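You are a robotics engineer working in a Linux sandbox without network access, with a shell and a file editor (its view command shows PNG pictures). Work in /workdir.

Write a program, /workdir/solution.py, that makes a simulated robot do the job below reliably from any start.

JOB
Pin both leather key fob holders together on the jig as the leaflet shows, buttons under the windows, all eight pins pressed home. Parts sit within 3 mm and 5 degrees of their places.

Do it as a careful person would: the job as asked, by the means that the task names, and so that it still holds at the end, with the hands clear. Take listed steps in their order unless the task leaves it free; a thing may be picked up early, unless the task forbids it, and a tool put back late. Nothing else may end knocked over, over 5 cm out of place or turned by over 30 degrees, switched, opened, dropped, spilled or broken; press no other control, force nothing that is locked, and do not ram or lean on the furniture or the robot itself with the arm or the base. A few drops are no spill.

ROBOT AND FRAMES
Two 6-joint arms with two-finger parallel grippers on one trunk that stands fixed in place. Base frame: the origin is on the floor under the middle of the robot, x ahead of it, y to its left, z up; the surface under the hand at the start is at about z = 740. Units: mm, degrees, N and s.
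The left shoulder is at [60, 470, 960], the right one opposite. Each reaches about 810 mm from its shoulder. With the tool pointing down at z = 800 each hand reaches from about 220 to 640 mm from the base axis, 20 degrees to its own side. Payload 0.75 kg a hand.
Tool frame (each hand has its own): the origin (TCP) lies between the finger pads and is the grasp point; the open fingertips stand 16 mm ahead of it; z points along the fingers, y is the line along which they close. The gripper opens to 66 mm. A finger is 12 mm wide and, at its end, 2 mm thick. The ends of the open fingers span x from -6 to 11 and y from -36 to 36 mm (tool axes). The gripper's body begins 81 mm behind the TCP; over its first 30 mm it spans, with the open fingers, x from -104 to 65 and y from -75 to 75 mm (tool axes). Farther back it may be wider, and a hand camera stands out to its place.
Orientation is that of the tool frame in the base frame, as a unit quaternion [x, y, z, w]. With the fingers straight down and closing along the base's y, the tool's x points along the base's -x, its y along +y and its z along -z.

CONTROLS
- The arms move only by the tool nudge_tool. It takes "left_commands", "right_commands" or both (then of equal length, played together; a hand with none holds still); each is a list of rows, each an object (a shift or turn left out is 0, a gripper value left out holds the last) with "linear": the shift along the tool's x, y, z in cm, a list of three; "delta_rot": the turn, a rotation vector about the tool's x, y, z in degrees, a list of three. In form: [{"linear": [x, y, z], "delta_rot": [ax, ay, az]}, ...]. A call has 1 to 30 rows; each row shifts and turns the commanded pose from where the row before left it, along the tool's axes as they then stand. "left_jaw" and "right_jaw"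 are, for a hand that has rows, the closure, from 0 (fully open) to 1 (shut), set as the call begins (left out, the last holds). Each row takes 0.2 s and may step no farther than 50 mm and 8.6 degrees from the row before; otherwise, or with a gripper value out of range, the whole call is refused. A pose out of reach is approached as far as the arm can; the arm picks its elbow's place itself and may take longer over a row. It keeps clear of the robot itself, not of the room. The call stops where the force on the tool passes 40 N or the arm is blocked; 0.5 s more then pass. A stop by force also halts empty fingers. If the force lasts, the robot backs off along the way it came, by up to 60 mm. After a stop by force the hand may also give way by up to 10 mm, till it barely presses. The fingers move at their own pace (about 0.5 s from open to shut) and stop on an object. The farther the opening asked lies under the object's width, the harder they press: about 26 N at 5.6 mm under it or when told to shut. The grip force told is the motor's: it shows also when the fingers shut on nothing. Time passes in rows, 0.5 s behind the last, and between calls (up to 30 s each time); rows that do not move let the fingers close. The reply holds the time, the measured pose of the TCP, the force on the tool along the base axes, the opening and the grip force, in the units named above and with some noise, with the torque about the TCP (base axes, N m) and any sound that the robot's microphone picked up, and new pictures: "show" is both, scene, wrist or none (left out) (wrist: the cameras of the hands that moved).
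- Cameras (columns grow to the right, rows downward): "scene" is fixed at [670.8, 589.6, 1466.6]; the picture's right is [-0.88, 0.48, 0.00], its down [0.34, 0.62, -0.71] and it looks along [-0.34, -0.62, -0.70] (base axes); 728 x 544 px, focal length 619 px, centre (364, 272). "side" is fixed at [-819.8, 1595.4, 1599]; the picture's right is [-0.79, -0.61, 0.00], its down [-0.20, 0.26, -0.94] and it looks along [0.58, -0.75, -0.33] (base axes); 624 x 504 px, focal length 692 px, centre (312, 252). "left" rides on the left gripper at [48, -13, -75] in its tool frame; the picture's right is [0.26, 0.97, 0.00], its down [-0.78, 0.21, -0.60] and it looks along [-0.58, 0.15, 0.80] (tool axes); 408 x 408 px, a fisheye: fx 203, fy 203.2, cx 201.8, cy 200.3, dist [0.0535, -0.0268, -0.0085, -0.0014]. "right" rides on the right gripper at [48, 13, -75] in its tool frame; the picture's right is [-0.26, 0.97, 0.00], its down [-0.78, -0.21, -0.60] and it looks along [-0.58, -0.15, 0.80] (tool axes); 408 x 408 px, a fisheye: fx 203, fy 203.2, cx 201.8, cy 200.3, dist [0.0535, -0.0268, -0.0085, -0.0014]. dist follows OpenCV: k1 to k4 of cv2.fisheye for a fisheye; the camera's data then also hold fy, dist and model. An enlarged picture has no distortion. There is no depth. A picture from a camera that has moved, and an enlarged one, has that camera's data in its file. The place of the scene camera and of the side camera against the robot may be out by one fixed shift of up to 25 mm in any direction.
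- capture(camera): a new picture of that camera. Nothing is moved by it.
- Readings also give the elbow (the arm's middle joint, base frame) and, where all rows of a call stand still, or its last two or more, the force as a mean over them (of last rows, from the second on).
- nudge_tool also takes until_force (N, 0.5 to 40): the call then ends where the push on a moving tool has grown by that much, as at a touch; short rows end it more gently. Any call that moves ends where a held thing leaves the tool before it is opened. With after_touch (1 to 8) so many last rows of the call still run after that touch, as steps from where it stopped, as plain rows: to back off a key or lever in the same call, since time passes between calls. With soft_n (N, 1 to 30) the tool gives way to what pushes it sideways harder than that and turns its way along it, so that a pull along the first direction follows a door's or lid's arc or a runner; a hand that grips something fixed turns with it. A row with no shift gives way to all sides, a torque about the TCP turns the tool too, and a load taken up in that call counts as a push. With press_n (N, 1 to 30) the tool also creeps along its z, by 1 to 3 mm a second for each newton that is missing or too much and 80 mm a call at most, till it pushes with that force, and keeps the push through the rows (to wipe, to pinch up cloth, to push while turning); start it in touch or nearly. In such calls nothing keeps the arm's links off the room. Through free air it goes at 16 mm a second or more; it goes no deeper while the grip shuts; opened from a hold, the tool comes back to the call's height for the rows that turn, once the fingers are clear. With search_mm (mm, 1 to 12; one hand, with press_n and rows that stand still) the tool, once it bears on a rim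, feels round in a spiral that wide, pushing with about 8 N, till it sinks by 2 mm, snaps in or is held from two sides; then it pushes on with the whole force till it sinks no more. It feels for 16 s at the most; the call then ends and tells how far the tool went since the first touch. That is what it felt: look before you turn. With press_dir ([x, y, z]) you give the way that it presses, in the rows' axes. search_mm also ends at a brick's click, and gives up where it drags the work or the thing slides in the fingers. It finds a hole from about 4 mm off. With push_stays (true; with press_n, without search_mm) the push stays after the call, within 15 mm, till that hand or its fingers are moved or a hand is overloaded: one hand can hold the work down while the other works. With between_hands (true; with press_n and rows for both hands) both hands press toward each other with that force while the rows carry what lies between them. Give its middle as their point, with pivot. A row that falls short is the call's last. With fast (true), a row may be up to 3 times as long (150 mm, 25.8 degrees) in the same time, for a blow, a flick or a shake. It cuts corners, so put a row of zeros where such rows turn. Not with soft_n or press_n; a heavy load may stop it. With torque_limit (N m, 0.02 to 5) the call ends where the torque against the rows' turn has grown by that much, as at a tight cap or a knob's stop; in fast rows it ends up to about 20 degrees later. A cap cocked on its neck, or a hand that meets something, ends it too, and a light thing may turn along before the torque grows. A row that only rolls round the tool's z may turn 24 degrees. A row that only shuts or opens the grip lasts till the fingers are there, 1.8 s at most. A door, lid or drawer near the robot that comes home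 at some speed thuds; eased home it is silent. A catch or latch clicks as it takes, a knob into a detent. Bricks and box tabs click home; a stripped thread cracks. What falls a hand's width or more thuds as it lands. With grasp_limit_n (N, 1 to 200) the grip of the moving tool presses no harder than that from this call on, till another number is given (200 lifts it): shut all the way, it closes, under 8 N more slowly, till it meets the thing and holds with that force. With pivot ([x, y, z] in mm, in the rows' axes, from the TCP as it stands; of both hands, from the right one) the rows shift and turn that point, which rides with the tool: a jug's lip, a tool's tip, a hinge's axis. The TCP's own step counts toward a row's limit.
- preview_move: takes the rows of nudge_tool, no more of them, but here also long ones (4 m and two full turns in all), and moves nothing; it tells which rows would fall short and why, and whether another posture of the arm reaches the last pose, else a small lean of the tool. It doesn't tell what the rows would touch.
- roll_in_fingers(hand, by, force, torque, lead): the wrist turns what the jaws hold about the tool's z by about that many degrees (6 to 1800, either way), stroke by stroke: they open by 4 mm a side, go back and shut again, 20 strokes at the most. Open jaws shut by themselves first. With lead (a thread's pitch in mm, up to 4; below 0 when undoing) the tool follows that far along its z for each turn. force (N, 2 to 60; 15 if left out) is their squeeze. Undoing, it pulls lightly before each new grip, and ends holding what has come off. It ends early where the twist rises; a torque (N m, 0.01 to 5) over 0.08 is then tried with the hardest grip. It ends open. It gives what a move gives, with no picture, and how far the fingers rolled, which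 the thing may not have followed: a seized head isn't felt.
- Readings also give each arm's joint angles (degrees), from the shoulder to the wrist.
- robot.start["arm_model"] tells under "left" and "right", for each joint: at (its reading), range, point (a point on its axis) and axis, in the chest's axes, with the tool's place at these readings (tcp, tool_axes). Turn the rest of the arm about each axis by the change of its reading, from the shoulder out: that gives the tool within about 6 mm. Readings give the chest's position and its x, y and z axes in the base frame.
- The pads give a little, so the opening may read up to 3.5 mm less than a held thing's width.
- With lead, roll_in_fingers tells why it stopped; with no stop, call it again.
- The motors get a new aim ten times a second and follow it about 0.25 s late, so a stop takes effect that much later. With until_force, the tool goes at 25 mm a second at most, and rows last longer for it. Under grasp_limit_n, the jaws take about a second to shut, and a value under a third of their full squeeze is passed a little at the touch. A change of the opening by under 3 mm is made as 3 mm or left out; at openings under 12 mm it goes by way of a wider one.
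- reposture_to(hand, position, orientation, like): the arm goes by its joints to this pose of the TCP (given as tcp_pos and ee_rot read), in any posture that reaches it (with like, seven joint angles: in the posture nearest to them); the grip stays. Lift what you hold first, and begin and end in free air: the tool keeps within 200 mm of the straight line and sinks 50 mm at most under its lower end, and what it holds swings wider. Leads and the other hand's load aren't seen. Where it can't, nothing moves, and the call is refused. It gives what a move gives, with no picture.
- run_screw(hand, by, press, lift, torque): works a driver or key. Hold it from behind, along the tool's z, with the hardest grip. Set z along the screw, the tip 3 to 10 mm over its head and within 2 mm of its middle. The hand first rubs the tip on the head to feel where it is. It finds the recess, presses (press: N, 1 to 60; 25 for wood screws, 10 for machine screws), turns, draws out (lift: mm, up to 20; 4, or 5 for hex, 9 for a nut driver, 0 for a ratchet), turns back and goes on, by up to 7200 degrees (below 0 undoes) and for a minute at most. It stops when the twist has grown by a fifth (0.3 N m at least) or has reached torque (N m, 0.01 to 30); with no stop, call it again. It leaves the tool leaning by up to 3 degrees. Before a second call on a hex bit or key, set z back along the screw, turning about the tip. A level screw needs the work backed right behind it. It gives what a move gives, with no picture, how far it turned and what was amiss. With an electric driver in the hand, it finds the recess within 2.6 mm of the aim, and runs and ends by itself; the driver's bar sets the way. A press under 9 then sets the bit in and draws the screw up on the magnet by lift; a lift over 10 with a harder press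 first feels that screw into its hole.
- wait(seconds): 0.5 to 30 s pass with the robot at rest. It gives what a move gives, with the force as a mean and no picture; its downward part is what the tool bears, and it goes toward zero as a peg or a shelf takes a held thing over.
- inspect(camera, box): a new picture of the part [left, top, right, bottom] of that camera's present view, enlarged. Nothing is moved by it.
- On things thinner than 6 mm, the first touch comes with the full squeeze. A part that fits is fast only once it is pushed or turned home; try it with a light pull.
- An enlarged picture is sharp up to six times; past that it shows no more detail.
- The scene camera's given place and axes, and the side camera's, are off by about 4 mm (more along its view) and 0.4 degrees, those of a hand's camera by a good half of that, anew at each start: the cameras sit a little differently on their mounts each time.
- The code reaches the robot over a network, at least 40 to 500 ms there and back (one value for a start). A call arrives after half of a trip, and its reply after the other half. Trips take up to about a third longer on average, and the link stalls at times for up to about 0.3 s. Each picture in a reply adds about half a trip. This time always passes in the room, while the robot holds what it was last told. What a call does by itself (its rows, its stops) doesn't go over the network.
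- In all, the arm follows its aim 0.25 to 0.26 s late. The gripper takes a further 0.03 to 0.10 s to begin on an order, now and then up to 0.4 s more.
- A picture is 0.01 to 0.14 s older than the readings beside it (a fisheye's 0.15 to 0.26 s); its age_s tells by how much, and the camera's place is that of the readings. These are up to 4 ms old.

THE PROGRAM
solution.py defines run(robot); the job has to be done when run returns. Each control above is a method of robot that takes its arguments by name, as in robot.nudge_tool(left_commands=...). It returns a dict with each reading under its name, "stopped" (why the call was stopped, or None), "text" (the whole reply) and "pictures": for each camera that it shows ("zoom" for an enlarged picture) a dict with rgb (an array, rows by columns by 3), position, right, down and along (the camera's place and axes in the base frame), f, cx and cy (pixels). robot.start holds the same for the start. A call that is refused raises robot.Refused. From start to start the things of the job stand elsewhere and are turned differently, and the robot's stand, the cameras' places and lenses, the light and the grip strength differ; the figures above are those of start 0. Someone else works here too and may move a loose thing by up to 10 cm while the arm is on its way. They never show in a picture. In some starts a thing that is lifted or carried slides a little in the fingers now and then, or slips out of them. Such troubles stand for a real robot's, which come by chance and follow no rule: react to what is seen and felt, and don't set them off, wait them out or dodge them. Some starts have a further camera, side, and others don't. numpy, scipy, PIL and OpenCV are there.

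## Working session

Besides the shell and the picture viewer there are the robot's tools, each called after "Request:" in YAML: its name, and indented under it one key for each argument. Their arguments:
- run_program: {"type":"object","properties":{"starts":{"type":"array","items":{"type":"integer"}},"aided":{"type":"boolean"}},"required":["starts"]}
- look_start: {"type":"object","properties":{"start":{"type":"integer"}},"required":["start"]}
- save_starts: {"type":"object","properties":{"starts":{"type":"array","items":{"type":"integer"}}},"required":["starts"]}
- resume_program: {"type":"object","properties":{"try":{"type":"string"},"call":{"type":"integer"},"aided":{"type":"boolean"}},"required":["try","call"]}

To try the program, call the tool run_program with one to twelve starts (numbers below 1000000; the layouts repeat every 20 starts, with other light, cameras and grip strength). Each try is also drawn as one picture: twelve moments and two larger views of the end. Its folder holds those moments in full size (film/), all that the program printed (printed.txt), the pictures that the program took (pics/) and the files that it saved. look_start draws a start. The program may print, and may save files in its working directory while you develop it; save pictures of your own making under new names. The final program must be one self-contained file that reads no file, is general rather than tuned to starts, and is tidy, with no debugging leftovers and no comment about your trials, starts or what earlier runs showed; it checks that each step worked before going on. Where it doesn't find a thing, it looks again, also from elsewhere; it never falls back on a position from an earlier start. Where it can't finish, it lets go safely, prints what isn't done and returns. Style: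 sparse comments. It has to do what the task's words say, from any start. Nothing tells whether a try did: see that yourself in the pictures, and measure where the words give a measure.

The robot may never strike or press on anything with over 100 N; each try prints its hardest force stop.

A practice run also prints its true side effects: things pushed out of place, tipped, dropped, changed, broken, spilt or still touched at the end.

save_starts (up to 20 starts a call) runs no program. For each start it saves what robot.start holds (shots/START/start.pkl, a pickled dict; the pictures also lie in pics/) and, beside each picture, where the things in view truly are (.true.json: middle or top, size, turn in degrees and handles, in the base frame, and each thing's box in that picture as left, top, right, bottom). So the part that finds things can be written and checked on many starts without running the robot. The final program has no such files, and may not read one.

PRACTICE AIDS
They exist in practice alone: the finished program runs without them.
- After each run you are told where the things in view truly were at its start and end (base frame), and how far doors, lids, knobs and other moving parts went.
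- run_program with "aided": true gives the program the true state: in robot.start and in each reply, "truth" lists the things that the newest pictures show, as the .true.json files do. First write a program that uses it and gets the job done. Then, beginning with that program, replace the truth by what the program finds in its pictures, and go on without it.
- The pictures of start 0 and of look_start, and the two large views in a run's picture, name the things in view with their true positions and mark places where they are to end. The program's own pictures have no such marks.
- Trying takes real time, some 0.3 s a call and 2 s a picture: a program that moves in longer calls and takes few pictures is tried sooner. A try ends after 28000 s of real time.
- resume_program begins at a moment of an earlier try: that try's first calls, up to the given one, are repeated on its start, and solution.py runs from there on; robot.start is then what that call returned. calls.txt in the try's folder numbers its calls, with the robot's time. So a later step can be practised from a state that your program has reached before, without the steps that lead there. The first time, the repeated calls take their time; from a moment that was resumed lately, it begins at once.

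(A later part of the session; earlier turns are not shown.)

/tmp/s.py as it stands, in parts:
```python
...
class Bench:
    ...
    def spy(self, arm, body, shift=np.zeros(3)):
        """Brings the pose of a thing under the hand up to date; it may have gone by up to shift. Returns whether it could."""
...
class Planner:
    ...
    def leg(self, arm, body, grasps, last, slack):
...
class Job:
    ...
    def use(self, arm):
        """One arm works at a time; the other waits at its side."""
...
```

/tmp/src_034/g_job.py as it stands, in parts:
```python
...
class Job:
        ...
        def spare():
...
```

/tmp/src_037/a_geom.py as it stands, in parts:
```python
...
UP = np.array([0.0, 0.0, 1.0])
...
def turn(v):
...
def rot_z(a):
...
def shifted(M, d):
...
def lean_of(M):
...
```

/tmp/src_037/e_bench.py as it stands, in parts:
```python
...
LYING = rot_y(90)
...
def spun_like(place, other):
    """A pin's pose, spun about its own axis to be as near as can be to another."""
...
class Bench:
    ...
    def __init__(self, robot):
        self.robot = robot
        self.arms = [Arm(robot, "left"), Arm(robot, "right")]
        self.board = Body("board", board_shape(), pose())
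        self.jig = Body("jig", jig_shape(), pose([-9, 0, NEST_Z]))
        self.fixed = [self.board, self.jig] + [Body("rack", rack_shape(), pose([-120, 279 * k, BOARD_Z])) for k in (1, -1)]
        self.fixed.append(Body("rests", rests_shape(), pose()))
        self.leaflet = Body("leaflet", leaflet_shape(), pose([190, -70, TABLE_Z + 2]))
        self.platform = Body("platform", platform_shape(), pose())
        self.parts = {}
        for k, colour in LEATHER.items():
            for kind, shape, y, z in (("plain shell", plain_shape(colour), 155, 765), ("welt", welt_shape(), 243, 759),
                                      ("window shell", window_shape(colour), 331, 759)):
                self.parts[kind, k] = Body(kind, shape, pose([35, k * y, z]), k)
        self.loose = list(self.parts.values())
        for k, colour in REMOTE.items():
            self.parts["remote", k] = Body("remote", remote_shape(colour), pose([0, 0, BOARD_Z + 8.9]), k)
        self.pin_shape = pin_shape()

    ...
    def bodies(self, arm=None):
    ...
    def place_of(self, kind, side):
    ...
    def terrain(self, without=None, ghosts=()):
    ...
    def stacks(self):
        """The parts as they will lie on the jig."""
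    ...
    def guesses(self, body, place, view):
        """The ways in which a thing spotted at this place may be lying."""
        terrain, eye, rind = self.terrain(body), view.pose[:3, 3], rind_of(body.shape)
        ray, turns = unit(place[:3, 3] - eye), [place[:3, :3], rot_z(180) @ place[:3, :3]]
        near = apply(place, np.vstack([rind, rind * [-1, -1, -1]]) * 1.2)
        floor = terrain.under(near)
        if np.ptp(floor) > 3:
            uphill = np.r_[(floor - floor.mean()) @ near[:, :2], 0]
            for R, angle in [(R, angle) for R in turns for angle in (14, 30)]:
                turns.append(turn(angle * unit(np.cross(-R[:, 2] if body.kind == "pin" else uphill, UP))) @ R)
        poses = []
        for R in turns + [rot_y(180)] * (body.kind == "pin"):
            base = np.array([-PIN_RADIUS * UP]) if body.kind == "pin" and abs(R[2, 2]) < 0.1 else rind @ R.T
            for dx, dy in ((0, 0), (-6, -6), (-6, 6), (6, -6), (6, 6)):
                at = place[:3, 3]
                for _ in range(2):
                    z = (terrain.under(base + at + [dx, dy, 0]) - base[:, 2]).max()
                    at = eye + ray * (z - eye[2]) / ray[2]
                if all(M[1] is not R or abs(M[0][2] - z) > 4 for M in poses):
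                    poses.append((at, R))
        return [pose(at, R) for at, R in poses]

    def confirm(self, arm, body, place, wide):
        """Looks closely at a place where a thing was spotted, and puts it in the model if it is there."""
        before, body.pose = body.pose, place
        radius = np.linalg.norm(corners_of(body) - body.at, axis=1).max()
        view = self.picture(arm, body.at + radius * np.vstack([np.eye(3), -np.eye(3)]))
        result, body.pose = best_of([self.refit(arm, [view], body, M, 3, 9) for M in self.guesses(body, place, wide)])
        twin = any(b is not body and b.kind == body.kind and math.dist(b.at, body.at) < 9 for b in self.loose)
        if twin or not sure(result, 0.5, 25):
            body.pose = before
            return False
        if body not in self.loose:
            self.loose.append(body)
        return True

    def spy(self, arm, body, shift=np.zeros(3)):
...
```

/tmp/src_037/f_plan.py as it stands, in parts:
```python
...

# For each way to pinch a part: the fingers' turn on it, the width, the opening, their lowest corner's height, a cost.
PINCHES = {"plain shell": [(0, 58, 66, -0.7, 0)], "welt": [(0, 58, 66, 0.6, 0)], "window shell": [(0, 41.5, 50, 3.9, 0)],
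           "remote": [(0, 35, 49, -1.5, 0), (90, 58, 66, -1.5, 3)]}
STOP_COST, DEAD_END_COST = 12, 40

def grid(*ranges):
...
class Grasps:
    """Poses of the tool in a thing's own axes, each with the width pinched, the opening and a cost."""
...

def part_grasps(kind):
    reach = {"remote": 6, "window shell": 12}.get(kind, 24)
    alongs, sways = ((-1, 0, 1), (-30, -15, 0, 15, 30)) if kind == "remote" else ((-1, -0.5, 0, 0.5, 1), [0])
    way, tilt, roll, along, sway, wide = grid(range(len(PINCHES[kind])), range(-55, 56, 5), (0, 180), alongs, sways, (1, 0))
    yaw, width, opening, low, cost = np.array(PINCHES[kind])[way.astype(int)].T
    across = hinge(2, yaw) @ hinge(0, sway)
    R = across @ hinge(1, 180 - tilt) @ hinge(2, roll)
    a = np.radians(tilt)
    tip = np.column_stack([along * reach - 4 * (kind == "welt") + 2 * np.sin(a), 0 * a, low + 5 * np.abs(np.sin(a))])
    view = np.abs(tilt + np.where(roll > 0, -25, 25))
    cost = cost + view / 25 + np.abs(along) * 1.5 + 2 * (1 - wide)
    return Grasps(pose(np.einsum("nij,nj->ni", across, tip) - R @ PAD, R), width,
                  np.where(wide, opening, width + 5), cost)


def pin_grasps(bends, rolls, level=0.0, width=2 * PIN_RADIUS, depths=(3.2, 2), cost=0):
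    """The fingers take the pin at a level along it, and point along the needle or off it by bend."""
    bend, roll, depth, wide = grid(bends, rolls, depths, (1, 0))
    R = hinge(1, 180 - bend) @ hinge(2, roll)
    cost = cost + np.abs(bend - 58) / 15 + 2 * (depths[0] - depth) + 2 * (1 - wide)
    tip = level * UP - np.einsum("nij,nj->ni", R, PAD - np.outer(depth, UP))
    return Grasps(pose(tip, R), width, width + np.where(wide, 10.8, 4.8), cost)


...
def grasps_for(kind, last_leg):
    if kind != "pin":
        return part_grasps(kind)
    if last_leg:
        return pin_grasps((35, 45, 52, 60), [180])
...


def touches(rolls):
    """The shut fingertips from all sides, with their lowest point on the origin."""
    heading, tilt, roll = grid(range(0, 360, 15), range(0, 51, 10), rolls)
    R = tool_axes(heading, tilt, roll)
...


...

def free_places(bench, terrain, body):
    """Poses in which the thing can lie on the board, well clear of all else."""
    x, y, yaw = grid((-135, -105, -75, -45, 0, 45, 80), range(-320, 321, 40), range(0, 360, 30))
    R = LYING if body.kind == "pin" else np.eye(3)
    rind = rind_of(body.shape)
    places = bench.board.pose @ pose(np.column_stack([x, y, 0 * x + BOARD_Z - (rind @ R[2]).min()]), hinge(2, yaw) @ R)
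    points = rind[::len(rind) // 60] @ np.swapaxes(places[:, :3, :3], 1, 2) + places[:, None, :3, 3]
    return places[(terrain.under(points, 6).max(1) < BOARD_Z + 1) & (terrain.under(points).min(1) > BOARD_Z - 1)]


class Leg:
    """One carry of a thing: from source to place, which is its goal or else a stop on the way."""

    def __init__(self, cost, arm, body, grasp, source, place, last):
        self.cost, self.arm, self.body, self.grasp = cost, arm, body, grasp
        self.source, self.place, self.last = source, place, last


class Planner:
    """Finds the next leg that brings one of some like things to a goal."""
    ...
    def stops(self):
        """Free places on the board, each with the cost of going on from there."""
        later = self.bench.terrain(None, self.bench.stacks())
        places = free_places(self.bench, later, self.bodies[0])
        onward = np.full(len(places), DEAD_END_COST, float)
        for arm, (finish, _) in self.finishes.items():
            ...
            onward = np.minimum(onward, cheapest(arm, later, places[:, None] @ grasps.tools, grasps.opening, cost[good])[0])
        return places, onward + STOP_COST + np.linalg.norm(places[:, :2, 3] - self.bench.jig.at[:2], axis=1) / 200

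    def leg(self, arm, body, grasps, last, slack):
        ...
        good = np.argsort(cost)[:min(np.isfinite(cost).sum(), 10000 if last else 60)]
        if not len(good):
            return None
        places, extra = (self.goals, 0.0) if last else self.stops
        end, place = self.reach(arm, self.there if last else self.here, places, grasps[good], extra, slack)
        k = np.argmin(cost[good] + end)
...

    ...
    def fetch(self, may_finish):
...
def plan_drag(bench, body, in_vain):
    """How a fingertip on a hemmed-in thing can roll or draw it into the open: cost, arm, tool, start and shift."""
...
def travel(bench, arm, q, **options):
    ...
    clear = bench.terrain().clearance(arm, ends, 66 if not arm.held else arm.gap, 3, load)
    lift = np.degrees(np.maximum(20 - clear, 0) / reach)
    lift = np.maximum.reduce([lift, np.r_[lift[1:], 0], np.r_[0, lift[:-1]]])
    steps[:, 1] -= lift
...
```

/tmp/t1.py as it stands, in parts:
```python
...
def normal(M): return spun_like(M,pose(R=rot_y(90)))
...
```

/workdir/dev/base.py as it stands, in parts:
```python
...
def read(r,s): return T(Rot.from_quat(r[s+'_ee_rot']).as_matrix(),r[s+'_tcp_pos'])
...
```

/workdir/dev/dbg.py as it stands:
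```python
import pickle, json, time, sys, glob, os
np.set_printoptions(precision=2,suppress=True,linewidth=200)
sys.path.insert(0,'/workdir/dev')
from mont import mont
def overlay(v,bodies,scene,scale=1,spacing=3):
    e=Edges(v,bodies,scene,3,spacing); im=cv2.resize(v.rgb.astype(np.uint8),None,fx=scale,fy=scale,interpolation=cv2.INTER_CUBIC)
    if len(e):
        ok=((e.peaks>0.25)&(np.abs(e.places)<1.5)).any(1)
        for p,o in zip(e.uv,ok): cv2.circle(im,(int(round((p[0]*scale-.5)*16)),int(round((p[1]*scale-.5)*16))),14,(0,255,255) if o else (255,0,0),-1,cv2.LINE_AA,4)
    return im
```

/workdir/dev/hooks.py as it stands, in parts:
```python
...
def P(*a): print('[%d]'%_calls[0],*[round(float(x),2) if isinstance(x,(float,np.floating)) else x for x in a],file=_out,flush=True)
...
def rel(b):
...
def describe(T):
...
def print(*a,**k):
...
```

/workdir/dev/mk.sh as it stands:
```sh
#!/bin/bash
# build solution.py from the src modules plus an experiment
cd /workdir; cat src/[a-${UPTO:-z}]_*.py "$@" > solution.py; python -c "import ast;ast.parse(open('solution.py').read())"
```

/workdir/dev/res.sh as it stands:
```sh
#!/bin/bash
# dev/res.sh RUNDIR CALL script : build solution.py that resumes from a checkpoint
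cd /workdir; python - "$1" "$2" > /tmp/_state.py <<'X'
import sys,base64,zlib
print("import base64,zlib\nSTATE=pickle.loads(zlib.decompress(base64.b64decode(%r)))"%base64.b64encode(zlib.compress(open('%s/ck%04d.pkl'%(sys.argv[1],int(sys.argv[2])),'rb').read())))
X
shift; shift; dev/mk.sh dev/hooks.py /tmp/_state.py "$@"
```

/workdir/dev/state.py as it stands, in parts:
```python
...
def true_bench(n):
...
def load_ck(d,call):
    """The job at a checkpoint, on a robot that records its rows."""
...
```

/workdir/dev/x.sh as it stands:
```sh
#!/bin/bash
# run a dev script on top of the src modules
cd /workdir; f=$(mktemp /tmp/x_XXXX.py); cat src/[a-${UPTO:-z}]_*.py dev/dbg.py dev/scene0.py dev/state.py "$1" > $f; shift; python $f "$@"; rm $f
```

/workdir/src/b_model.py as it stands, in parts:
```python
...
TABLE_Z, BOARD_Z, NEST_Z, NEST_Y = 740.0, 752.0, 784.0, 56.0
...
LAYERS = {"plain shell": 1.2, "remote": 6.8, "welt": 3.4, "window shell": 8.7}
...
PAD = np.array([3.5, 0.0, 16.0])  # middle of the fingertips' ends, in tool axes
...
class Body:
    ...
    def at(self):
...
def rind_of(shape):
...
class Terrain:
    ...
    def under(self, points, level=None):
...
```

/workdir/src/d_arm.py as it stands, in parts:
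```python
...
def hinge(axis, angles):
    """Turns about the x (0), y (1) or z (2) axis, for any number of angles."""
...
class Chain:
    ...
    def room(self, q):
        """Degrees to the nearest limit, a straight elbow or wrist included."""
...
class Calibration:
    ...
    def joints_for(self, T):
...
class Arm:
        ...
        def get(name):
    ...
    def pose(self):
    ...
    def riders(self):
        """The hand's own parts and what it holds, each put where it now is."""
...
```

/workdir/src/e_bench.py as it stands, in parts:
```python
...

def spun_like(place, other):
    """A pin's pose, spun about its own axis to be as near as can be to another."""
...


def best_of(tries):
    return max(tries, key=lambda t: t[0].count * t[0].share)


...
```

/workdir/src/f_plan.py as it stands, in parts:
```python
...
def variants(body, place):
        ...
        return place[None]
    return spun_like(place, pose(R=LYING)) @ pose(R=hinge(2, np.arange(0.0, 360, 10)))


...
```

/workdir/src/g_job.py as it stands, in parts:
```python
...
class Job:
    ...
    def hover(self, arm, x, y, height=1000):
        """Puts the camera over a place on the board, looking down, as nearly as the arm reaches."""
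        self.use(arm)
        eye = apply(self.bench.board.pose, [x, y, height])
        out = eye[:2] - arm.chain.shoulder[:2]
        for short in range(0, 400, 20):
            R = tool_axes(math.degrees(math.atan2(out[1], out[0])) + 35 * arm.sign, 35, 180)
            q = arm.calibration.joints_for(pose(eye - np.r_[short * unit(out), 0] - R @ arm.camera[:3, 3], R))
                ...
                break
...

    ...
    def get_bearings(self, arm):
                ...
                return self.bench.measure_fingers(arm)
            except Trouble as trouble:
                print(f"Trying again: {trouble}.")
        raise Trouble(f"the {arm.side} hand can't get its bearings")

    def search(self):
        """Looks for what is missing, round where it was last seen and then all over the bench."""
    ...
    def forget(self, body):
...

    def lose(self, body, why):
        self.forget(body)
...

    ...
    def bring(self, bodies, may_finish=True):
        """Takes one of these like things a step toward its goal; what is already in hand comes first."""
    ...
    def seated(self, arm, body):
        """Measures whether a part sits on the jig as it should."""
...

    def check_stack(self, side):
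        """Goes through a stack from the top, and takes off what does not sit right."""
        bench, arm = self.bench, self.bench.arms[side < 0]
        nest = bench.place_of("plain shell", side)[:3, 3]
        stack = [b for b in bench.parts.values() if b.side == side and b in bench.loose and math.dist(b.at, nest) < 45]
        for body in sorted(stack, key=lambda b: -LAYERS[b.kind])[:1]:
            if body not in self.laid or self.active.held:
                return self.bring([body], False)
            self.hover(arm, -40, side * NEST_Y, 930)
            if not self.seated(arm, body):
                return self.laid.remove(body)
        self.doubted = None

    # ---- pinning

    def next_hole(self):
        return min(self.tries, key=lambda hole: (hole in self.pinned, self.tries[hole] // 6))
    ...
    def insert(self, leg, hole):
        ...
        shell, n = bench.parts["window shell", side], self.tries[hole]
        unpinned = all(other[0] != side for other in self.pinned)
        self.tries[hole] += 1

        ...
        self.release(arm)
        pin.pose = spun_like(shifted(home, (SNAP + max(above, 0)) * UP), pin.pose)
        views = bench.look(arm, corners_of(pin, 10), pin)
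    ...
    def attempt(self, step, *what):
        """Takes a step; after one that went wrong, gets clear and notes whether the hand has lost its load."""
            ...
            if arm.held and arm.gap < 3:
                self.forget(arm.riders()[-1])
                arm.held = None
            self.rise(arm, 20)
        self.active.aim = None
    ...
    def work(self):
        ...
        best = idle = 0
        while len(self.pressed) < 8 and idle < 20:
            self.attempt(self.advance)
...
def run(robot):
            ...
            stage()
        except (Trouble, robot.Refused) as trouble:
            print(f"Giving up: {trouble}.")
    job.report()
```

```bash
cd /workdir; cp -r src /tmp/src_040; python - <<'X'
import re
def sub(f,a,b,n=1):
    s=open(f).read(); assert s.count(a)>=1,(f,a); assert n!=1 or s.count(a)==1,(f,a,s.count(a)); open(f,'w').write(s.replace(a,b))
F='src/f_plan.py'
sub(F,'''# For each way to pinch a part: the fingers' turn on it, the width, the opening, their lowest corner's height, a cost.
PINCHES = {"plain shell": [(0, 58, 66, -0.7, 0)], "welt": [(0, 58, 66, 0.6, 0)], "window shell": [(0, 41.5, 50, 3.9, 0)],
           "remote": [(0, 35, 49, -1.5, 0), (90, 58, 66, -1.5, 3)]}
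''','''# A pinch: its middle (x, y), the fingers' turn, how far they may go along, the width, the opening, their lowest
# corner's height and a cost. The spare ones only serve to get a part out of a tight place.
PINCHES = {"plain shell": [(0, 0, 0, 24, 58, 66, -0.7, 0)], "welt": [(-4, 0, 0, 24, 58, 66, 0.6, 0)],
           "window shell": [(0, 0, 0, 12, 41.5, 50, 3.9, 0)],
           "remote": [(0, 0, 0, 14, 35, 49, -1.5, 0), (0, 0, 90, 6, 58, 66, -1.5, 3)]}
WALLS = [(0, 23.6, 0, 16, 10.8, 22), (0, -23.6, 0, 16, 10.8, 22), (36.85, 0, 90, 6, 14.3, 25)]
SPARE_PINCHES = {"plain shell": [(*wall, -0.7, 6) for wall in WALLS + [(-36.85, *WALLS[2][1:])]],
                 "welt": [(*wall, 0.8, 6) for wall in WALLS], "window shell": [(0, 0, 0, 24, 58, 66, 0.3, 4)],
                 "remote": []}
''')
a=open(F).read(); i=a.index('def part_grasps'); j=a.index('def pin_grasps')
a=a[:i]+'''def part_grasps(pinches, sways):
    way, tilt, roll, along, sway, wide = grid(range(len(pinches)), range(-65, 66, 5), (0, 180), np.linspace(-1, 1, 5),
                                              sways, (1, 0))
    x, y, yaw, reach, width, opening, low, cost = np.array(pinches)[way.astype(int)].T
    across = hinge(2, yaw) @ hinge(0, sway)
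    R = across @ hinge(1, 180 - tilt) @ hinge(2, roll)
    a = np.radians(tilt)
    tip = np.column_stack([along * reach + 2 * np.sin(a), 0 * a, low + 5 * np.abs(np.sin(a))])
    tip = np.einsum("nij,nj->ni", across, tip) + np.column_stack([x, y, 0 * x])
    view = np.abs(tilt + np.where(roll > 0, -25, 25))
    cost = cost + view / 25 + np.abs(along) * (2.5 if len(sways) > 1 else 1.5) + 2 * (1 - wide)
    return Grasps(pose(tip - R @ PAD, R), width, np.where(wide, opening, width + 5), cost)


'''+a[j:]
open(F,'w').write(a)
sub(F,'''        return part_grasps(kind)
''','''        return part_grasps(PINCHES[kind] + SPARE_PINCHES[kind] * (not last_leg),
                           (-30, -15, 0, 15, 30) if kind == "remote" else [0])
''')
sub(F,'range(0, 51, 10), rolls)','range(0, 61, 10), rolls)')
a=open(F).read(); i=a.index('def free_places'); j=a.index('class Leg')
a=a[:i]+'''def free_places(bench, terrain, body):
    """Poses in which the thing can lie on the board or on its rest, each with a cost for what is near."""
    x, y, yaw = grid((-135, -105, -75, -45, 0, 45, 80), range(-320, 321, 40), range(0, 360, 30))
    R = LYING if body.kind == "pin" else np.eye(3)
    rind = rind_of(body.shape)
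    places = pose(np.column_stack([x, y, 0 * x + BOARD_Z - (rind @ R[2]).min()]), hinge(2, yaw) @ R)
    places = bench.board.pose @ np.concatenate([places, np.reshape(bench.rests.get(body, []), (-1, 4, 4))])
    points = rind[::1 + len(rind) // 250] @ np.swapaxes(places[:, :3, :3], 1, 2) + places[:, None, :3, 3]
    floor = places[:, 2, 3] + (rind @ R[2]).min()
    touching, close, near = (terrain.under(points, level).max(1) > floor + 1 for level in (2, 4, 6))
    free = ~touching & (terrain.under(points).min(1) > BOARD_Z - 1)
    return places[free], (10 * close + 6 * near)[free]


'''+a[j:]
open(F,'w').write(a)
sub(F,'''        later = self.bench.terrain(None, self.bench.stacks())
        places = free_places(self.bench, later, self.bodies[0])
''','''        later = self.bench.terrain(None, self.bench.stacks())
        places, crowding = free_places(self.bench, later, self.bodies[0])
''')
sub(F,'''        return places, onward + STOP_COST + np.linalg.norm(places[:, :2, 3] - self.bench.jig.at[:2], axis=1) / 200
''','''        distance = np.linalg.norm(places[:, :2, 3] - self.bench.jig.at[:2], axis=1)
        return places, STOP_COST + onward + crowding + distance / 200
''')
sub(F,'''        if not len(good):
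            return None
        places, extra = (self.goals, 0.0) if last else self.stops
''','''        places, extra = (self.goals, 0.0) if last or not len(good) else self.stops
        if not len(good) or not len(places):
            return None
''')
sub(F,'''    lift = np.degrees(np.maximum(20 - clear, 0) / reach)
''','''    lift = np.degrees(np.maximum((20 if arm.held else 30) - clear, 0) / reach)
''')
E='src/e_bench.py'
sub(E,'''        self.loose = list(self.parts.values())
''','''        self.loose = list(self.parts.values())
        self.rests = {body: body.pose for body in self.loose}
''')
sub(E,'''            body.pose = before
            return False
        if body not in self.loose:
''','''            body.pose = before
            return False
        if body.kind == "plain shell" and body.pose[:3, 0] @ before[:3, 0] < 0:
            body.pose = body.pose @ pose(R=rot_z(180))
        if body not in self.loose:
''')
sub(E,'for angle in (14, 30)]:','for angle in (14, 30, 48)]:')
X
grep -n "def spy" -A16 src/e_bench.py | head -30
```

```text
219:    def spy(self, arm, body, shift=np.zeros(3)):
220-        """Brings the pose of a thing under the hand up to date; it may have gone by up to shift. Returns whether it could."""
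221-        before = body.pose
222-        views = self.look(arm, lambda: np.vstack([corners_of(body, 4) + k * shift for k in (0, 1)]), body, False)
223-        tries = [self.refit(arm, views, body, shifted(before, k * shift), 3, 4)
224-                 for k in np.linspace(0, 1, 1 + int(np.linalg.norm(shift) / 3.5))]
225-        if not sure(best_of(tries)[0], 0.65):
226-            tries.append(self.refit(arm, views, body, before, 7, 12))
227-        if not sure(best_of(tries)[0], 0.55):
228-            level = rot_z(yaw_of(before)) if body.kind != "pin" else rot_z(yaw_of(before[:, 2:])) @ LYING
229-            tries += [self.refit(arm, views, body, M, 3, 9) for M in self.guesses(body, pose(before[:3, 3], level), views[0])]
230-        result, place = best_of(tries)
231-        found = sure(result, 0.48)
232-        body.pose = before if not found else spun_like(place, before) if body.kind == "pin" else place
233-        return found
234-
235-    def track(self, arm, views, body):
```

```bash
cd /workdir; cat > /tmp/ed.py <<'X'
def sub(f,a,b,n=1):
    s=open(f).read(); assert s.count(a)>=1,(f,a); assert n!=1 or s.count(a)==1,(f,a,s.count(a)); open(f,'w').write(s.replace(a,b))
def between(f,a,b,new):
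    s=open(f).read(); i=s.index(a); j=s.index(b,i); open(f,'w').write(s[:i]+new+s[j:])
A,B,C,D,E,F,G=['/workdir/src/'+n+'.py' for n in ('a_geom','b_model','c_vision','d_arm','e_bench','f_plan','g_job')]
X
python - <<'X'
exec(open('/tmp/ed.py').read())
between(E,'def spun_like','def best_of','''def alike(body, place, other):
    """Of the poses in which a thing looks as it does at place, the one nearest to another."""
    x = place[:3, :3].T @ other[:3, 0]
    angle = math.degrees(math.atan2(x[1], x[0]))
    return place @ pose(R=rot_z({"pin": angle, "plain shell": 180 * round(angle / 180)}.get(body.kind, 0)))


''')
sub(E,'''        if body.kind == "plain shell" and body.pose[:3, 0] @ before[:3, 0] < 0:
            body.pose = body.pose @ pose(R=rot_z(180))
''','''        body.pose = alike(body, body.pose, before)
''')
sub(E,'''before if not found else spun_like(place, before) if body.kind == "pin" else place''','''alike(body, place, before) if found else before''')
sub(F,'spun_like(place, pose(R=LYING))','alike(body, place, pose(R=LYING))')
sub(G,'spun_like(shifted(home,','alike(pin, shifted(home,')
between(G,'    def check_stack','    # ---- pinning','''    def check_stack(self, side):
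        """Clears a nest of stray parts, and takes parts off its stack till the top one sits right."""
        bench, arm = self.bench, self.bench.arms[side < 0]
        if bench.missing and not self.active.held:
            return self.search()
        nest = bench.place_of("plain shell", side)[:3, 3]
        stack = [body for body in bench.parts.values() if math.dist(body.at, nest) < 55]
        for body in sorted(stack, key=lambda b: (b in self.laid, -LAYERS[b.kind]))[:1]:
            if body not in self.laid or self.active.held:
                return self.bring([body], False)
            self.hover(arm, -40, side * NEST_Y, 930)
            if not self.seated(arm, body):
                return self.laid.remove(body)
        self.doubted = None

''')
sub(G,'''                self.forget(arm.riders()[-1])
                arm.held = None
''','''                self.note_slip(arm)
''')
sub(G,'''    def lose(self, body, why):''','''    def note_slip(self, arm):
        """What has slipped out of the hand is looked for, and a stack that it may have hit is checked."""
        self.forget(arm.riders()[-1])
        arm.held = None
        for part in self.laid:
            if math.dist(part.at[:2], self.lost_at[:2]) < 70 and not self.is_pinned(part.side):
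                self.doubted = part.side

    def lose(self, body, why):''')
sub(G,'''        unpinned = all(other[0] != side for other in self.pinned)
''','''        unpinned = not self.is_pinned(side)
''')
sub(G,'''    def next_hole(self):''','''    def is_pinned(self, side):
        return any(hole[0] == side for hole in self.pinned)

    def next_hole(self):''')
sub(G,'''        self.use(arm)
        body.pose, terrain = leg.source, bench.terrain(body)
''','''        self.use(arm)
        if body.kind in ("plain shell", "welt") and body.at[2] > NEST_Z:
            tool = shifted(tool, 1.1 * UP)  # what it lies on is as wide
        body.pose, terrain = leg.source, bench.terrain(body)
''')
X
grep -n "spun_like" src/*.py dev/*.py; cat > /tmp/t17.py <<'X'
def show(job,key,fin=True):
    b=job.bench; body=b.parts[key]; t=time.time()
    for k in range(4):
        L=Planner(b,[body],b.place_of(*key)).fetch(fin)
        if L is None:
            cost,arm,tool,top,shift=plan_drag(b,body,[]); print('   DRAG %.1f'%cost,arm.side,describe(tool),shift.round()); break
        T=L.source@L.grasp.tools
        print('  ',L.body,(L.source[:3,3]-b.board.at).round(),L.arm.side,'last' if L.last else 'STOP %s'%(L.place[:2,3]-b.board.at[:2]).round(),'%.1f'%L.cost,describe(T),'|',describe(L.place@L.grasp.tools),L.grasp.width,L.grasp.opening,'room %.1f'%L.arm.chain.room(L.arm.calibration.joints_for(T)),'%.1fs'%(time.time()-t))
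        body.pose=L.place
        if L.last: break
import glob
for d,c,key in (('17',262,('remote',1)),('31',273,('remote',1)),('31',293,('remote',1)),('5',110,('plain shell',1)),('32',430,('window shell',-1)),('32',690,('window shell',-1)),('32',754,('window shell',-1))):
    print(d,c); show(load_ck('runs/037_start'+d,c),key)
X
dev/x.sh /tmp/t17.py
```

```text
dev/e_pin.py:5:    pin.pose=spun_like(pin.pose,pose(R=rot_y(90))); ter=b.terrain(pin); out=[]
17 262
   black remote [106.  40. 761.] right STOP [-105.  160.] 33.2 head   43 tilt  47 camz -0.7 | head   45 tilt  47 camz -0.7 35.0 49.0 room 6.6 1.4s
   black remote [-105.  160.  761.] left last 1.2 head   30 tilt  35 camz 0.6 | head    0 tilt  35 camz 0.6 35.0 49.0 room 28.2 2.1s
31 273
   black remote [122.  13. 762.] right last 16.9 head   34 tilt  30 camz -0.5 | head   90 tilt  55 camz -0.8 58.0 66.0 room 5.8 2.6s
31 293
   DRAG 15.8 right head   45 tilt  40 camz -0.6 [ 14. -24.   0.]
5 110
   tan plain shell [  4.  70. 790.] left STOP [-135.  -80.] 18.9 head   -1 tilt  40 camz -0.6 | head  -90 tilt  40 camz -0.6 58.0 66.0 room 24.6 1.2s
   tan plain shell [-135.  -80.  758.] right last 3.2 head   90 tilt  35 camz 0.6 | head   -0 tilt  35 camz 0.6 58.0 66.0 room 21.6 1.4s
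32 430
   green window shell [  22. -122.  765.] right last 4.7 head   32 tilt  24 camz 0.3 | head    0 tilt  20 camz 0.3 41.5 50.0 room 16.3 0.4s
32 690
   green window shell [  28. -147.  757.] right last 2.9 head  -16 tilt  26 camz 0.4 | head    0 tilt  25 camz 0.4 41.5 50.0 room 30.7 0.4s
32 754
   green window shell [  27. -150.  755.] right last 3.0 head   -1 tilt  47 camz 0.7 | head    0 tilt  45 camz 0.7 41.5 50.0 room 26.0 0.4s
```

```bash
cd /workdir; cat > /tmp/t18.py <<'X'
from scipy.optimize import minimize
rng=np.random.default_rng(int(sys.argv[1])); import collections; tally=collections.Counter()
def settle(ter,body,x,y,yaw):
    rind=rind_of(body.shape)
    def z(v):
        R=turn([v[0],v[1],0])@rot_z(yaw); P=rind@R.T
        return (ter.under(P+[x,y,0])-P[:,2]).max()+0.002*np.hypot(*v)+max(np.hypot(*v)-45,0)
    g=min(([a,c] for a in range(-40,41,8) for c in range(-40,41,8)),key=z)
    v=minimize(z,g,method='Nelder-Mead',options=dict(initial_simplex=np.array(g)+np.array([[0,0],[3,0],[0,3.]]))).x
    return pose([x,y,z(v)],turn([v[0],v[1],0])@rot_z(yaw))
for it in range(int(sys.argv[2])):
    n=rng.integers(20); b=true_bench(n); order=[(k,s) for k in LAYERS for s in (1,-1)]; i=rng.integers(8); key=order[i]
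    for k in order[:i]: b.parts[k].pose=b.place_of(*k)
    body=b.parts[key]; goal=b.place_of(*key); f=rng.uniform(0.1,1); p=goal[:2,3]*f+(1-f)*body.at[:2]+rng.normal(0,12,2)
    body.pose=settle(b.terrain(body),body,*p,rng.normal(0,15) if key[0]!='remote' else rng.uniform(0,360))
    s='%d %s %s lean %.0f:'%(n,body,(body.at-b.board.at).round(),lean_of(body.pose)); res='stuck'
    for k in range(4):
        L=Planner(b,[body],goal).fetch(True)
        if L is None: res='DRAG'; s+=' DRAG %.0f'%plan_drag(b,body,[])[0]; break
        s+=' %s %.0f w%.0f'%('last' if L.last else 'STOP',L.cost,L.grasp.width); body.pose=L.place
        if L.last: res='ok' if k==0 else 'stop'; break
    tally[key[0],res]+=1
    if res!='ok': print(s,flush=True)
print(sorted(tally.items()))
X
(dev/x.sh /tmp/t18.py 1 90 > /tmp/o1 2>&1 &  dev/x.sh /tmp/t18.py 2 90 > /tmp/o2 2>&1; wait); cat /tmp/o1 /tmp/o2
```

```text
1 brown welt [   4. -131.  757.] lean 9: STOP 21 w14 last 2 w58
5 tan plain shell [  1. 114. 770.] lean 39: STOP 22 w14 last 4 w58
8 tan plain shell [-10. 100. 777.] lean 45: STOP 21 w14 last 2 w58
13 brown welt [ -5. 105. 773.] lean 37: STOP 32 w11 last 4 w58
9 green plain shell [  14. -108.  770.] lean 35: STOP 20 w14 last 2 w58
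9 brown welt [-24. -71. 798.] lean 36: STOP 21 w14 last 1 w58
5 green plain shell [-19. -91. 786.] lean 45: STOP 22 w14 last 2 w58
14 green plain shell [  14. -113.  769.] lean 29: STOP 22 w14 last 2 w58
19 brown welt [  5. 212. 756.] lean 9: STOP 21 w14 last 1 w58
6 tan plain shell [ 18. 132. 762.] lean 14: STOP 28 w14 last 3 w58
18 green plain shell [ -1. -96. 781.] lean 45: STOP 21 w14 last 2 w58
16 brown welt [   2. -134.  761.] lean 13: STOP 23 w11 last 1 w58
1 brown welt [  4. 115. 763.] lean 21: STOP 21 w14 last 2 w58
9 brown welt [ 22. 194. 756.] lean 7: STOP 22 w14 last 1 w58
5 green window shell [  -6. -131.  763.] lean 20: DRAG -0
0 black remote [ 57. -26. 768.] lean 45: DRAG 2
11 blue remote [ 51.  -3. 775.] lean 36: STOP 25 w35 last 0 w35
7 brown welt [ 19. 128. 763.] lean 13: STOP 25 w58 last 6 w58
9 brown welt [ 21. 178. 757.] lean 10: STOP 21 w14 last 1 w58
0 brown welt [-10.  99. 774.] lean 45: STOP 21 w14 last 1 w58
[(('plain shell', 'ok'), 20), (('plain shell', 'stop'), 7), (('remote', 'DRAG'), 1), (('remote', 'ok'), 24), (('remote', 'stop'), 1), (('welt', 'ok'), 10), (('welt', 'stop'), 10), (('window shell', 'DRAG'), 1), (('window shell', 'ok'), 16)]
16 brown welt [  32. -189.  756.] lean 8: STOP 20 w14 last 1 w58
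6 brown welt [ 21. 190. 756.] lean 8: STOP 26 w14 last 2 w58
10 brown welt [  14. -133.  757.] lean 10: STOP 22 w11 last 1 w58
19 green plain shell [  21. -130.  766.] lean 14: STOP 37 w11 last 2 w58
7 tan plain shell [-16. 119. 772.] lean 6: STOP 23 w14 last 3 w58
5 brown welt [ 24. 187. 756.] lean 8: STOP 21 w14 last 1 w58
15 brown welt [ -7.  75. 796.] lean 36: STOP 23 w14 last 1 w58
11 black remote [ 98.  22. 761.] lean 0: STOP 16 w35 last 0 w35
7 brown welt [  17. -216.  757.] lean 9: STOP 20 w14 last 1 w58
7 brown welt [-10.  37. 796.] lean 36: STOP 24 w14 last 2 w58
10 tan plain shell [ 31. 101. 775.] lean 44: STOP 27 w14 last 2 w58
16 black remote [-45.  67. 797.] lean 0: STOP 15 w35 last 1 w35
11 blue remote [ 30. -25. 795.] lean 34: STOP 23 w35 last 0 w35
11 tan window shell [  5. 101. 776.] lean 45: STOP 29 w58 last 1 w42
17 brown welt [ 12. 181. 756.] lean 9: STOP 28 w14 last 3 w58
15 brown welt [-11. -75. 795.] lean 36: STOP 21 w14 last 1 w58
16 brown welt [ 24. 190. 756.] lean 8: STOP 23 w11 last 2 w58
18 brown welt [-14. -99. 774.] lean 45: STOP 21 w14 last 1 w58
[(('plain shell', 'ok'), 23), (('plain shell', 'stop'), 3), (('remote', 'ok'), 20), (('remote', 'stop'), 3), (('welt', 'ok'), 9), (('welt', 'stop'), 11), (('window shell', 'ok'), 20), (('window shell', 'stop'), 1)]
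```

```bash
cd /workdir; python - <<'X'
exec(open('/tmp/ed.py').read())
sub(G,'''        except Trouble as trouble:
            print(f"Trying again: {trouble}.")
            arm, self.setbacks''','''        except (Trouble, ValueError, self.robot.Refused) as trouble:
            print(f"Trying again: {trouble}.")
            arm, self.setbacks''')
sub(G,'''        except (Trouble, robot.Refused) as trouble:
            print(f"Giving up''','''        except (Trouble, ValueError, robot.Refused) as trouble:
            print(f"Giving up''')
sub(G,'idle < 20','idle < 30')
X
cat > dev/e_spare.py <<'X'
def _work(self):
    b=self.bench; keep=dict(PINCHES); spare=dict(SPARE_PINCHES)
    for key,k in ((('plain shell',1),0),(('plain shell',1),3),(('welt',1),2),(('welt',1),1),(('window shell',1),0)):
        PINCHES[key[0]]=[]; SPARE_PINCHES[key[0]]=[spare[key[0]][k]]
        grasps_for.cache_clear(); last=part_grasps(keep[key[0]],[0]); mine=grasps_for(key[0],False)
        globals()['grasps_for'],old=(lambda kind,l:last if l else mine),grasps_for
        self.attempt(self.bring,[b.parts[key]],False)
        if self.active.held: self.attempt(self.bring,[b.parts[key]],False)
        globals()['grasps_for']=old; PINCHES.update(keep); SPARE_PINCHES.update(spare); grasps_for.cache_clear()
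        P('SPY',b.spy(self.active,b.parts[key]),rel(b.parts[key]))
    self.attempt(self.advance)
Job.work=_work
X
dev/res.sh runs/037_start5 110 dev/e_spare.py
```

```text
(no output)
```

Request:
resume_program:
  try: "037_start5"
  call: 110
  aided: true

```text
start 5: the program ran to its end; ended at 474 s after 211 calls; force stops 0; side effects: none; picture: runs/041_start5/film.png
truly, at the start (base frame, mm): plain shell middle [505.0, 120.0, 763.0], turned 0.0 degrees; car remote middle [360.0, 133.0, 761.0], turned 102.0 degrees; ring welt middle [489.0, 208.0, 761.0], turned 0.0 degrees; window shell middle [505.0, 296.0, 765.0], turned 0.0 degrees; plain shell middle [505.0, -190.0, 763.0], turned 0.0 degrees; car remote middle [577.0, -25.0, 761.0], turned -66.0 degrees; ring welt middle [489.0, -278.0, 761.0], turned 0.0 degrees; window shell middle [505.0, -366.0, 765.0], turned 0.0 degrees; stitching pin middle [439.0, 310.0, 758.0], turned 68.0 degrees; stitching pin middle [303.0, 148.0, 758.0], turned 85.0 degrees; stitching pin middle [588.0, 322.0, 752.0], turned -6.0 degrees; stitching pin middle [291.0, 33.0, 746.0], turned 84.0 degrees; stitching pin middle [370.0, -109.0, 758.0], turned 42.0 degrees; stitching pin middle [429.0, -203.0, 758.0], turned -76.0 degrees; stitching pin middle [392.0, -331.0, 758.0], turned 20.0 degrees; stitching pin middle [302.0, -180.0, 752.0], turned -167.0 degrees
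truly, at the end (base frame, mm): plain shell middle [461.0, 22.0, 783.0], turned -180.0 degrees; car remote middle [360.0, 133.0, 761.0], turned 102.0 degrees; ring welt middle [434.0, 150.0, 754.0], turned 121.0 degrees; window shell middle [336.0, -115.0, 758.0], turned -90.0 degrees; plain shell middle [505.0, -190.0, 763.0], turned 0.0 degrees; car remote middle [577.0, -25.0, 761.0], turned -66.0 degrees; ring welt middle [489.0, -278.0, 761.0], turned 0.0 degrees; window shell middle [505.0, -366.0, 765.0], turned 0.0 degrees; stitching pin middle [439.0, 310.0, 758.0], turned 68.0 degrees; stitching pin middle [303.0, 148.0, 758.0], turned 85.0 degrees; stitching pin middle [589.0, 322.0, 752.0], turned 11.0 degrees; stitching pin middle [291.0, 33.0, 746.0], turned 84.0 degrees; stitching pin middle [347.0, -42.0, 758.0], turned -119.0 degrees; stitching pin middle [429.0, -203.0, 758.0], turned -76.0 degrees; stitching pin middle [392.0, -331.0, 758.0], turned 20.0 degrees; stitching pin middle [301.0, -180.0, 752.0], turned -169.0 degrees
Not done: the brown welt is not on the jig; the tan window shell is not on the jig; the green plain shell is not on the jig; the brown welt is not on the jig; the green window shell is not on the jig; the black remote is not on the jig; the blue remote is not on the jig; 8 of the eight pins are not pressed home.
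```

```bash
cd /workdir; cut -c1-210 runs/041_start5/dbg.txt | grep -v "  push\|   reg "
```

```text
[110] PICK right tan plain shell at [  3.8  69.6 790. ] rot [  0.4   0.1 179.3] head -1 tilt 30 camz 0.5 yz 0.0 w 10.8 open 22.0 cost 22.03 last False
[117]     spy [ 0.22  0.41  0.05 -0.06  0.1   0.09] ['0.88/392'] o001_spy.jpg
[123]     sink () [-2.31  3.57 12.43] -> [ 0.27 -0.21 -0.7 ] 6 calls [ 4.58  2.45  1.2   1.44  1.33 -0.7 ]
[126]     spy [ 0.06 -0.14  0.03  0.2   0.16  0.18] ['0.90/392'] o002_spy.jpg
[126]    steered [0.41 4.32] [ 0.24 -0.12  0.05]
[128]     sink (0,) [ 0.39 -0.11  4.02] -> [0.86 0.37 0.7 ] 2 calls [0.8 0.7]
[130]     home_in [0.86 0.37 1.  ] -> [0.85 0.49 0.79] 2 calls None
[131]     jaws 0 9.2 29.7
[132]       truth plain shell [474.  37. 812.] yaw -1.0 tilt 0
[132] STOP tan plain shell [-135.  -80.  758.] head -89 tilt 30 camz 0.5 yz -0.0
[133]       truth plain shell [ 334. -113.  768.] yaw -90.0 tilt 0
[136]     hold [ 0.18 -0.08  0.16 -0.05  0.3   0.25] 0.86/289 gap 9.2 o003_hold.jpg
[137]       truth plain shell [ 335. -115.  764.] yaw -90.0 tilt 1
[139]       truth plain shell [ 335. -114.  761.] yaw -90.0 tilt 1
[139]     sink () [-1.11  1.06  6.73] -> [-0.03  0.41  0.22] 3 calls [3.28 1.84 0.22]
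[140]       truth plain shell [ 336. -114.  758.] yaw -90.0 tilt 1
[141]       truth stitching pin [589. 322. 752.] yaw 9.0 tilt 108
[141]     sink (0,) [-0.03  0.41  4.62] -> [ 0.28  0.78 -0.01] 2 calls [ 1.81 -0.01]
[142]       truth plain shell [ 336. -114.  756.] yaw -90.0 tilt 0
[142]     jaws 22.0 22.4 0.1
[146]     spy [ 0.2   0.16 -0.    0.2   0.01 -0.01] ['0.98/421'] o004_spy.jpg
[146] SPY True tan plain shell at [-134.5  -79.1  758. ] rot [ 0.2  0.5 89.8]
[146] PICK right tan plain shell at [-134.5  -79.1  758. ] rot [ 0.2  0.5 89.8] head -180 tilt 25 camz -0.4 yz 0.0 w 14.3 open 25.0 cost 32.38 last False
[150]     spy [-0.62 -1.49 -0.31 -0.03 -0.52  0.18] ['0.82/324'] o005_spy.jpg
[154]     sink () [ 2.08  2.63 16.97] -> [-0.61 -0.26  0.59] 4 calls [9.87 5.03 1.49 0.59]
[157]     spy [-0.17  0.35 -0.12  0.19  0.13 -0.22] ['0.79/289'] o006_spy.jpg
[157]    steered [1.01 4.74] [ 0.62  0.82 -0.25]
[158]     sink (0,) [-0.83 -0.52  4.44] -> [-1.49 -0.72  0.75] 1 calls [0.75]
[159]     home_in [-1.49 -0.72  1.05] -> [0.39 0.93 0.6 ] 1 calls None
[160]     jaws 0 13.2 30.0
[161]       truth plain shell [ 336. -113.  781.] yaw -90.0 tilt 0
[161]       truth stitching pin [589. 322. 752.] yaw 11.0 tilt 108
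[161] STOP tan plain shell [-135.   80.  758.] head -1 tilt 26 camz -0.4 yz -0.0
[162]       truth plain shell [345.  39. 787.] yaw 97.0 tilt 3
[163]       truth plain shell [336.  46. 773.] yaw 90.0 tilt 2
[164]       truth plain shell [336.  46. 771.] yaw 90.0 tilt 1
[166]     hold [ 0.01 -0.2   0.07  0.3  -0.43 -0.16] 0.81/262 gap 13.2 o007_hold.jpg
[167]       truth plain shell [336.  46. 765.] yaw 90.0 tilt 1
[169]       truth plain shell [335.  45. 762.] yaw 90.0 tilt 1
[173]     sink () [ 1.16 -0.01  9.77] -> [ 0.72 -0.53  1.4 ] 7 calls [3.46 2.39 1.06 1.07 1.31 1.31 1.4 ]
[174]       truth plain shell [336.  47. 760.] yaw 90.0 tilt 1
[176]       truth plain shell [335.  46. 758.] yaw 90.0 tilt 1
[178]     sink (0,) [ 0.72 -0.53  5.8 ] -> [0.78 0.24 1.09] 5 calls [3.42 3.31 1.3  1.19 1.09]
[179]       truth plain shell [335.  46. 756.] yaw 90.0 tilt 0
[179]     jaws 25.0 25.1 0.0
[183]     spy [ 0.1   0.06 -0.31  0.41  0.9  -0.13] ['0.92/379'] o008_spy.jpg
[183] SPY True tan plain shell at [-134.1   80.3  757.7] rot [ -0.2  -0.4 -89.8]
[183] PICK left brown welt at [ 35. 243. 759.] rot [0. 0. 0.] head -90 tilt 30 camz -0.5 yz -0.0 w 14.3 open 25.0 cost 26.2 last False
[189]     spy [ 0.34 -0.28 -0.37  0.06 -0.09  0.01] ['0.97/403'] o009_spy.jpg
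[192]     sink () [-2.83 -0.47 13.39] -> [-0.11 -0.73  0.56] 3 calls [6.28 2.81 0.56]
[195]     spy [-0.34 -0.17  0.26 -0.04  0.1  -0.06] ['0.96/408'] o010_spy.jpg
[195]    steered [0.68 6.19] [ 0.11 -0.81  0.31]
[197]     sink (0,) [-0.17 -0.61  5.89] -> [-0.27 -0.36 -0.34] 2 calls [ 2.58 -0.34]
[197]     home_in [-0.27 -0.36 -0.04] -> [-0.27 -0.36 -0.04] 0 calls None
[198]     jaws 0 13.2 30.1
[199]       truth ring welt [491. 210. 786.] yaw 0 tilt 0
[199] STOP brown welt [-135.  -80.  752.] head 2 tilt 30 camz -0.5 yz 0.0
[200]       truth ring welt [ 345. -129.  801.] yaw 85.0 tilt 5
[201]       truth ring welt [ 333. -134.  768.] yaw 90.0 tilt 2
[204]     hold [ 1.74 -0.05  4.16 -1.77  2.25  0.26] 0.91/362 gap 12.9 o011_hold.jpg
[205]       truth ring welt [ 333. -130.  760.] yaw 90.0 tilt 3
[205]     sink () [-0.59 -2.7   7.88] -> [-0.49  1.34  0.56] 1 calls [0.56]
[206]       truth ring welt [ 334. -133.  760.] yaw 90.0 tilt 3
[209]     sink (0,) [-0.49  1.34  4.96] -> [-0.09 -1.05  4.28] 4 calls [4.85 4.63 4.42 4.28]
[210]       truth ring welt [ 334. -133.  754.] yaw 90.0 tilt 0
[210]     jaws 25.0 24.8 0.1
[214]     spy [-0.65 -0.28 -0.83 -1.21 -2.35  0.03] ['0.85/345'] o012_spy.jpg
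[214] SPY True brown welt at [-135.7  -81.3  751.2] rot [ 0.1 -0.3 90.2]
[214] PICK left brown welt at [-135.7  -81.3  751.2] rot [ 0.1 -0.3 90.2] head -90 tilt 35 camz 0.6 yz -0.0 w 10.8 open 22.0 cost 27.94 last False
[218]     spy [-0.57 -0.25  0.41 -0.07  0.15 -0.32] ['0.88/403'] o013_spy.jpg
[222]     sink () [ 1.51  4.09 12.89] -> [ 0.03 -1.35  0.49] 4 calls [6.71 4.21 1.77 0.49]
[225]     spy [-0.09 -0.08  0.16  0.09  0.06 -0.08] ['0.91/420'] o014_spy.jpg
[225]    steered [1.43 6.33] [-0.02  0.55  0.64]
[227]     sink (0,) [-0.03 -1.34  6.03] -> [ 0.3  -0.37  0.55] 2 calls [3.42 0.55]
[228]     home_in [ 0.3  -0.37  0.85] -> [ 0.3  -0.38  0.65] 1 calls None
[229]     jaws 0 9.2 30.2
[230]       truth ring welt [ 333. -132.  779.] yaw 90.0 tilt 0
[230] STOP brown welt [-45. 200. 752.] head -60 tilt 35 camz 0.6 yz 0.0
[231]       truth ring welt [431. 153. 765.] yaw 120.0 tilt 0
[234]     hold [-0.19  0.08  0.01  0.17 -0.1   0.04] 0.83/300 gap 9.2 o015_hold.jpg
[235]       truth ring welt [434. 151. 762.] yaw 120.0 tilt 0
[236]       truth ring welt [432. 151. 760.] yaw 120.0 tilt 0
[236]     sink () [-2.6   1.47  5.36] -> [-0.9   0.04  0.29] 2 calls [1.86 0.29]
[237]       truth ring welt [434. 151. 757.] yaw 120.0 tilt 0
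[238]     sink (0,) [-0.9   0.04  4.69] -> [ 0.94 -0.65  0.23] 2 calls [1.71 0.23]
[239]       truth ring welt [434. 150. 754.] yaw 121.0 tilt 0
[239]     jaws 22.0 22.4 0.1
[243]     spy [-0.11 -0.05 -0.07 -0.11 -0.11  0.13] ['0.91/417'] o016_spy.jpg
[243] SPY True brown welt at [-44.2 199.3 751.9] rot [  0.8  -0.3 120.5]
[243] PICK left tan window shell at [ 35. 331. 759.] rot [0. 0. 0.] head -0 tilt 40 camz 0.6 yz 0.0 w 58.0 open 66.0 cost 22.44 last False
[249]     spy [ 0.01  0.06  0.58  0.08 -0.15 -0.1 ] ['0.93/479'] o017_spy.jpg
[254]     sink () [-1.87 -1.35 11.48] -> [-0.07 -0.16  0.56] 5 calls [6.03 3.3  1.83 1.52 0.56]
[257]     spy [-0.09  0.07  0.13  0.09 -0.07 -0.  ] ['0.95/460'] o018_spy.jpg
[257]    steered [0.44 5.11] [-0.3   0.76 -0.34]
[259]     sink (0,) [-0.02 -0.42  4.81] -> [-0.8  -0.53 -0.2 ] 2 calls [ 2.  -0.2]
[259]     home_in [-0.8  -0.53  0.1 ] -> [-0.8  -0.53  0.1 ] 0 calls None
[260]     jaws 0 56.8 30.0
[261]       truth window shell [504. 298. 789.] yaw 0 tilt 0
[261] STOP tan window shell [-135.  -80.  752.] head -91 tilt 39 camz 0.6 yz 0.0
[262]       truth window shell [516. 194. 825.] yaw 63.0 tilt 59
[263]       truth window shell [378. -74. 812.] yaw -108.0 tilt 24
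[264]       truth window shell [ 334. -116.  773.] yaw -90.0 tilt 1
[267]     hold [ 0.1   0.02  0.13  0.19  0.32 -0.04] 0.83/399 gap 56.8 o019_hold.jpg
[268]       truth window shell [ 335. -114.  767.] yaw -90.0 tilt 1
[269]       truth window shell [ 335. -115.  764.] yaw -90.0 tilt 1
[270]     sink () [-1.45 -1.15 10.16] -> [-0.27 -0.36  0.77] 3 calls [5.12 1.61 0.77]
[271]       truth window shell [ 336. -116.  761.] yaw -90.0 tilt 1
[272]       truth window shell [ 336. -116.  759.] yaw -90.0 tilt 1
[273]     sink (0,) [-0.27 -0.36  5.17] -> [ 0.61 -0.57  0.58] 3 calls [2.7  0.89 0.58]
[274]     jaws 66.0 66.0 0.0
[278]     spy [ 0.19  0.08  0.48  0.3  -0.26  0.05] ['0.86/431'] o020_spy.jpg
[278] SPY True tan window shell at [-134.2  -80.5  752.5] rot [ -0.2  -0.2 -90.2]
[278] PICK left tan plain shell at [-134.1   80.3  757.7] rot [ -0.2  -0.4 -89.8] head -90 tilt 25 camz -0.4 yz 0.0 w 58.0 open 66.0 cost 3.23 last True
[282]     spy [-0.62 -0.66 -0.06  0.35  0.16  0.29] ['0.93/480'] o021_spy.jpg
[287]     sink () [ 0.69  1.74 14.89] -> [-0.28 -0.16  0.54] 5 calls [8.52 4.4  0.94 0.84 0.54]
[290]     spy [-0.08 -0.13 -0.1  -0.03 -0.02 -0.  ] ['0.97/489'] o022_spy.jpg
[290]    steered [0.65 5.3 ] [-0.41 -0.13 -0.13]
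[293]     sink (0,) [-0.63 -0.1   5.  ] -> [ 0.26 -1.25 -0.07] 3 calls [ 2.46  1.23 -0.07]
[295]     home_in [ 0.26 -1.25  0.23] -> [-0.03 -1.26 -0.  ] 2 calls None
[296]     jaws 0 56.8 29.8
[297]       truth plain shell [336.  46. 781.] yaw 90.0 tilt 0
[297] LAY tan plain shell head -0 tilt 25 camz -0.4 yz -0.0
[298]       truth plain shell [463.  22. 806.] yaw -180.0 tilt 1
[301]     hold [-0.1   0.04  0.01 -0.02 -0.19 -0.14] 0.87/424 gap 56.8 o023_hold.jpg
[301]     sharp [ 0.05 -0.   -0.01 -0.06  0.11  0.02] 0.70/309
[302]       truth plain shell [462.  20. 799.] yaw -180.0 tilt 1
[303]       truth plain shell [461.  22. 793.] yaw -180.0 tilt 1
[305]       truth plain shell [461.  21. 791.] yaw -180.0 tilt 1
[305]     sink () [ 1.61  0.52 15.33] -> [0.29 0.1  0.58] 4 calls [8.07 2.75 2.   0.58]
[308]     hold [ 0.   -0.01  0.02  0.02 -0.   -0.02] 0.90/452 gap 56.8 o024_hold.jpg
[308]     sharp [ 0.08 -0.   -0.1  -0.01  0.05 -0.02] 0.63/238
[308]    steered [0.55 7.52] [ 0.3  -0.35 -0.  ]
[309]       truth plain shell [462.  21. 789.] yaw -180.0 tilt 1
[311]       truth plain shell [461.  21. 786.] yaw -180.0 tilt 1
[314]       truth plain shell [461.  22. 784.] yaw -180.0 tilt 1
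[314]   PUSHED -0.21
[315]     jaws 66.0 66.0 0.0
[319]     sharp [-0.5  -0.03 -0.02  0.06  0.    0.03] 0.59/187
[319] RESULT tan plain shell [-0.95  0.71 -0.72  0.02  0.02  0.05] 0.87/427 o025_result.jpg
[321] SAYS Not done: the brown welt is not on the jig; the tan window shell is not on the jig; the green plain shell is not on the jig; the brown welt is not on the jig; the green window shell is not on the jig
[321] friction [ 1.43  0.18  0.96 -0.67 -0.67 -0.41 -0.65  0.04  0.85 -0.08 -0.05  0.05]
[321] friction [-0.92  0.86  0.65  0.05  0.24 -0.11 -0.34  0.42  0.33 -0.04 -0.03 -0.01]
[321] END cpu 12.06 t 474.4
```

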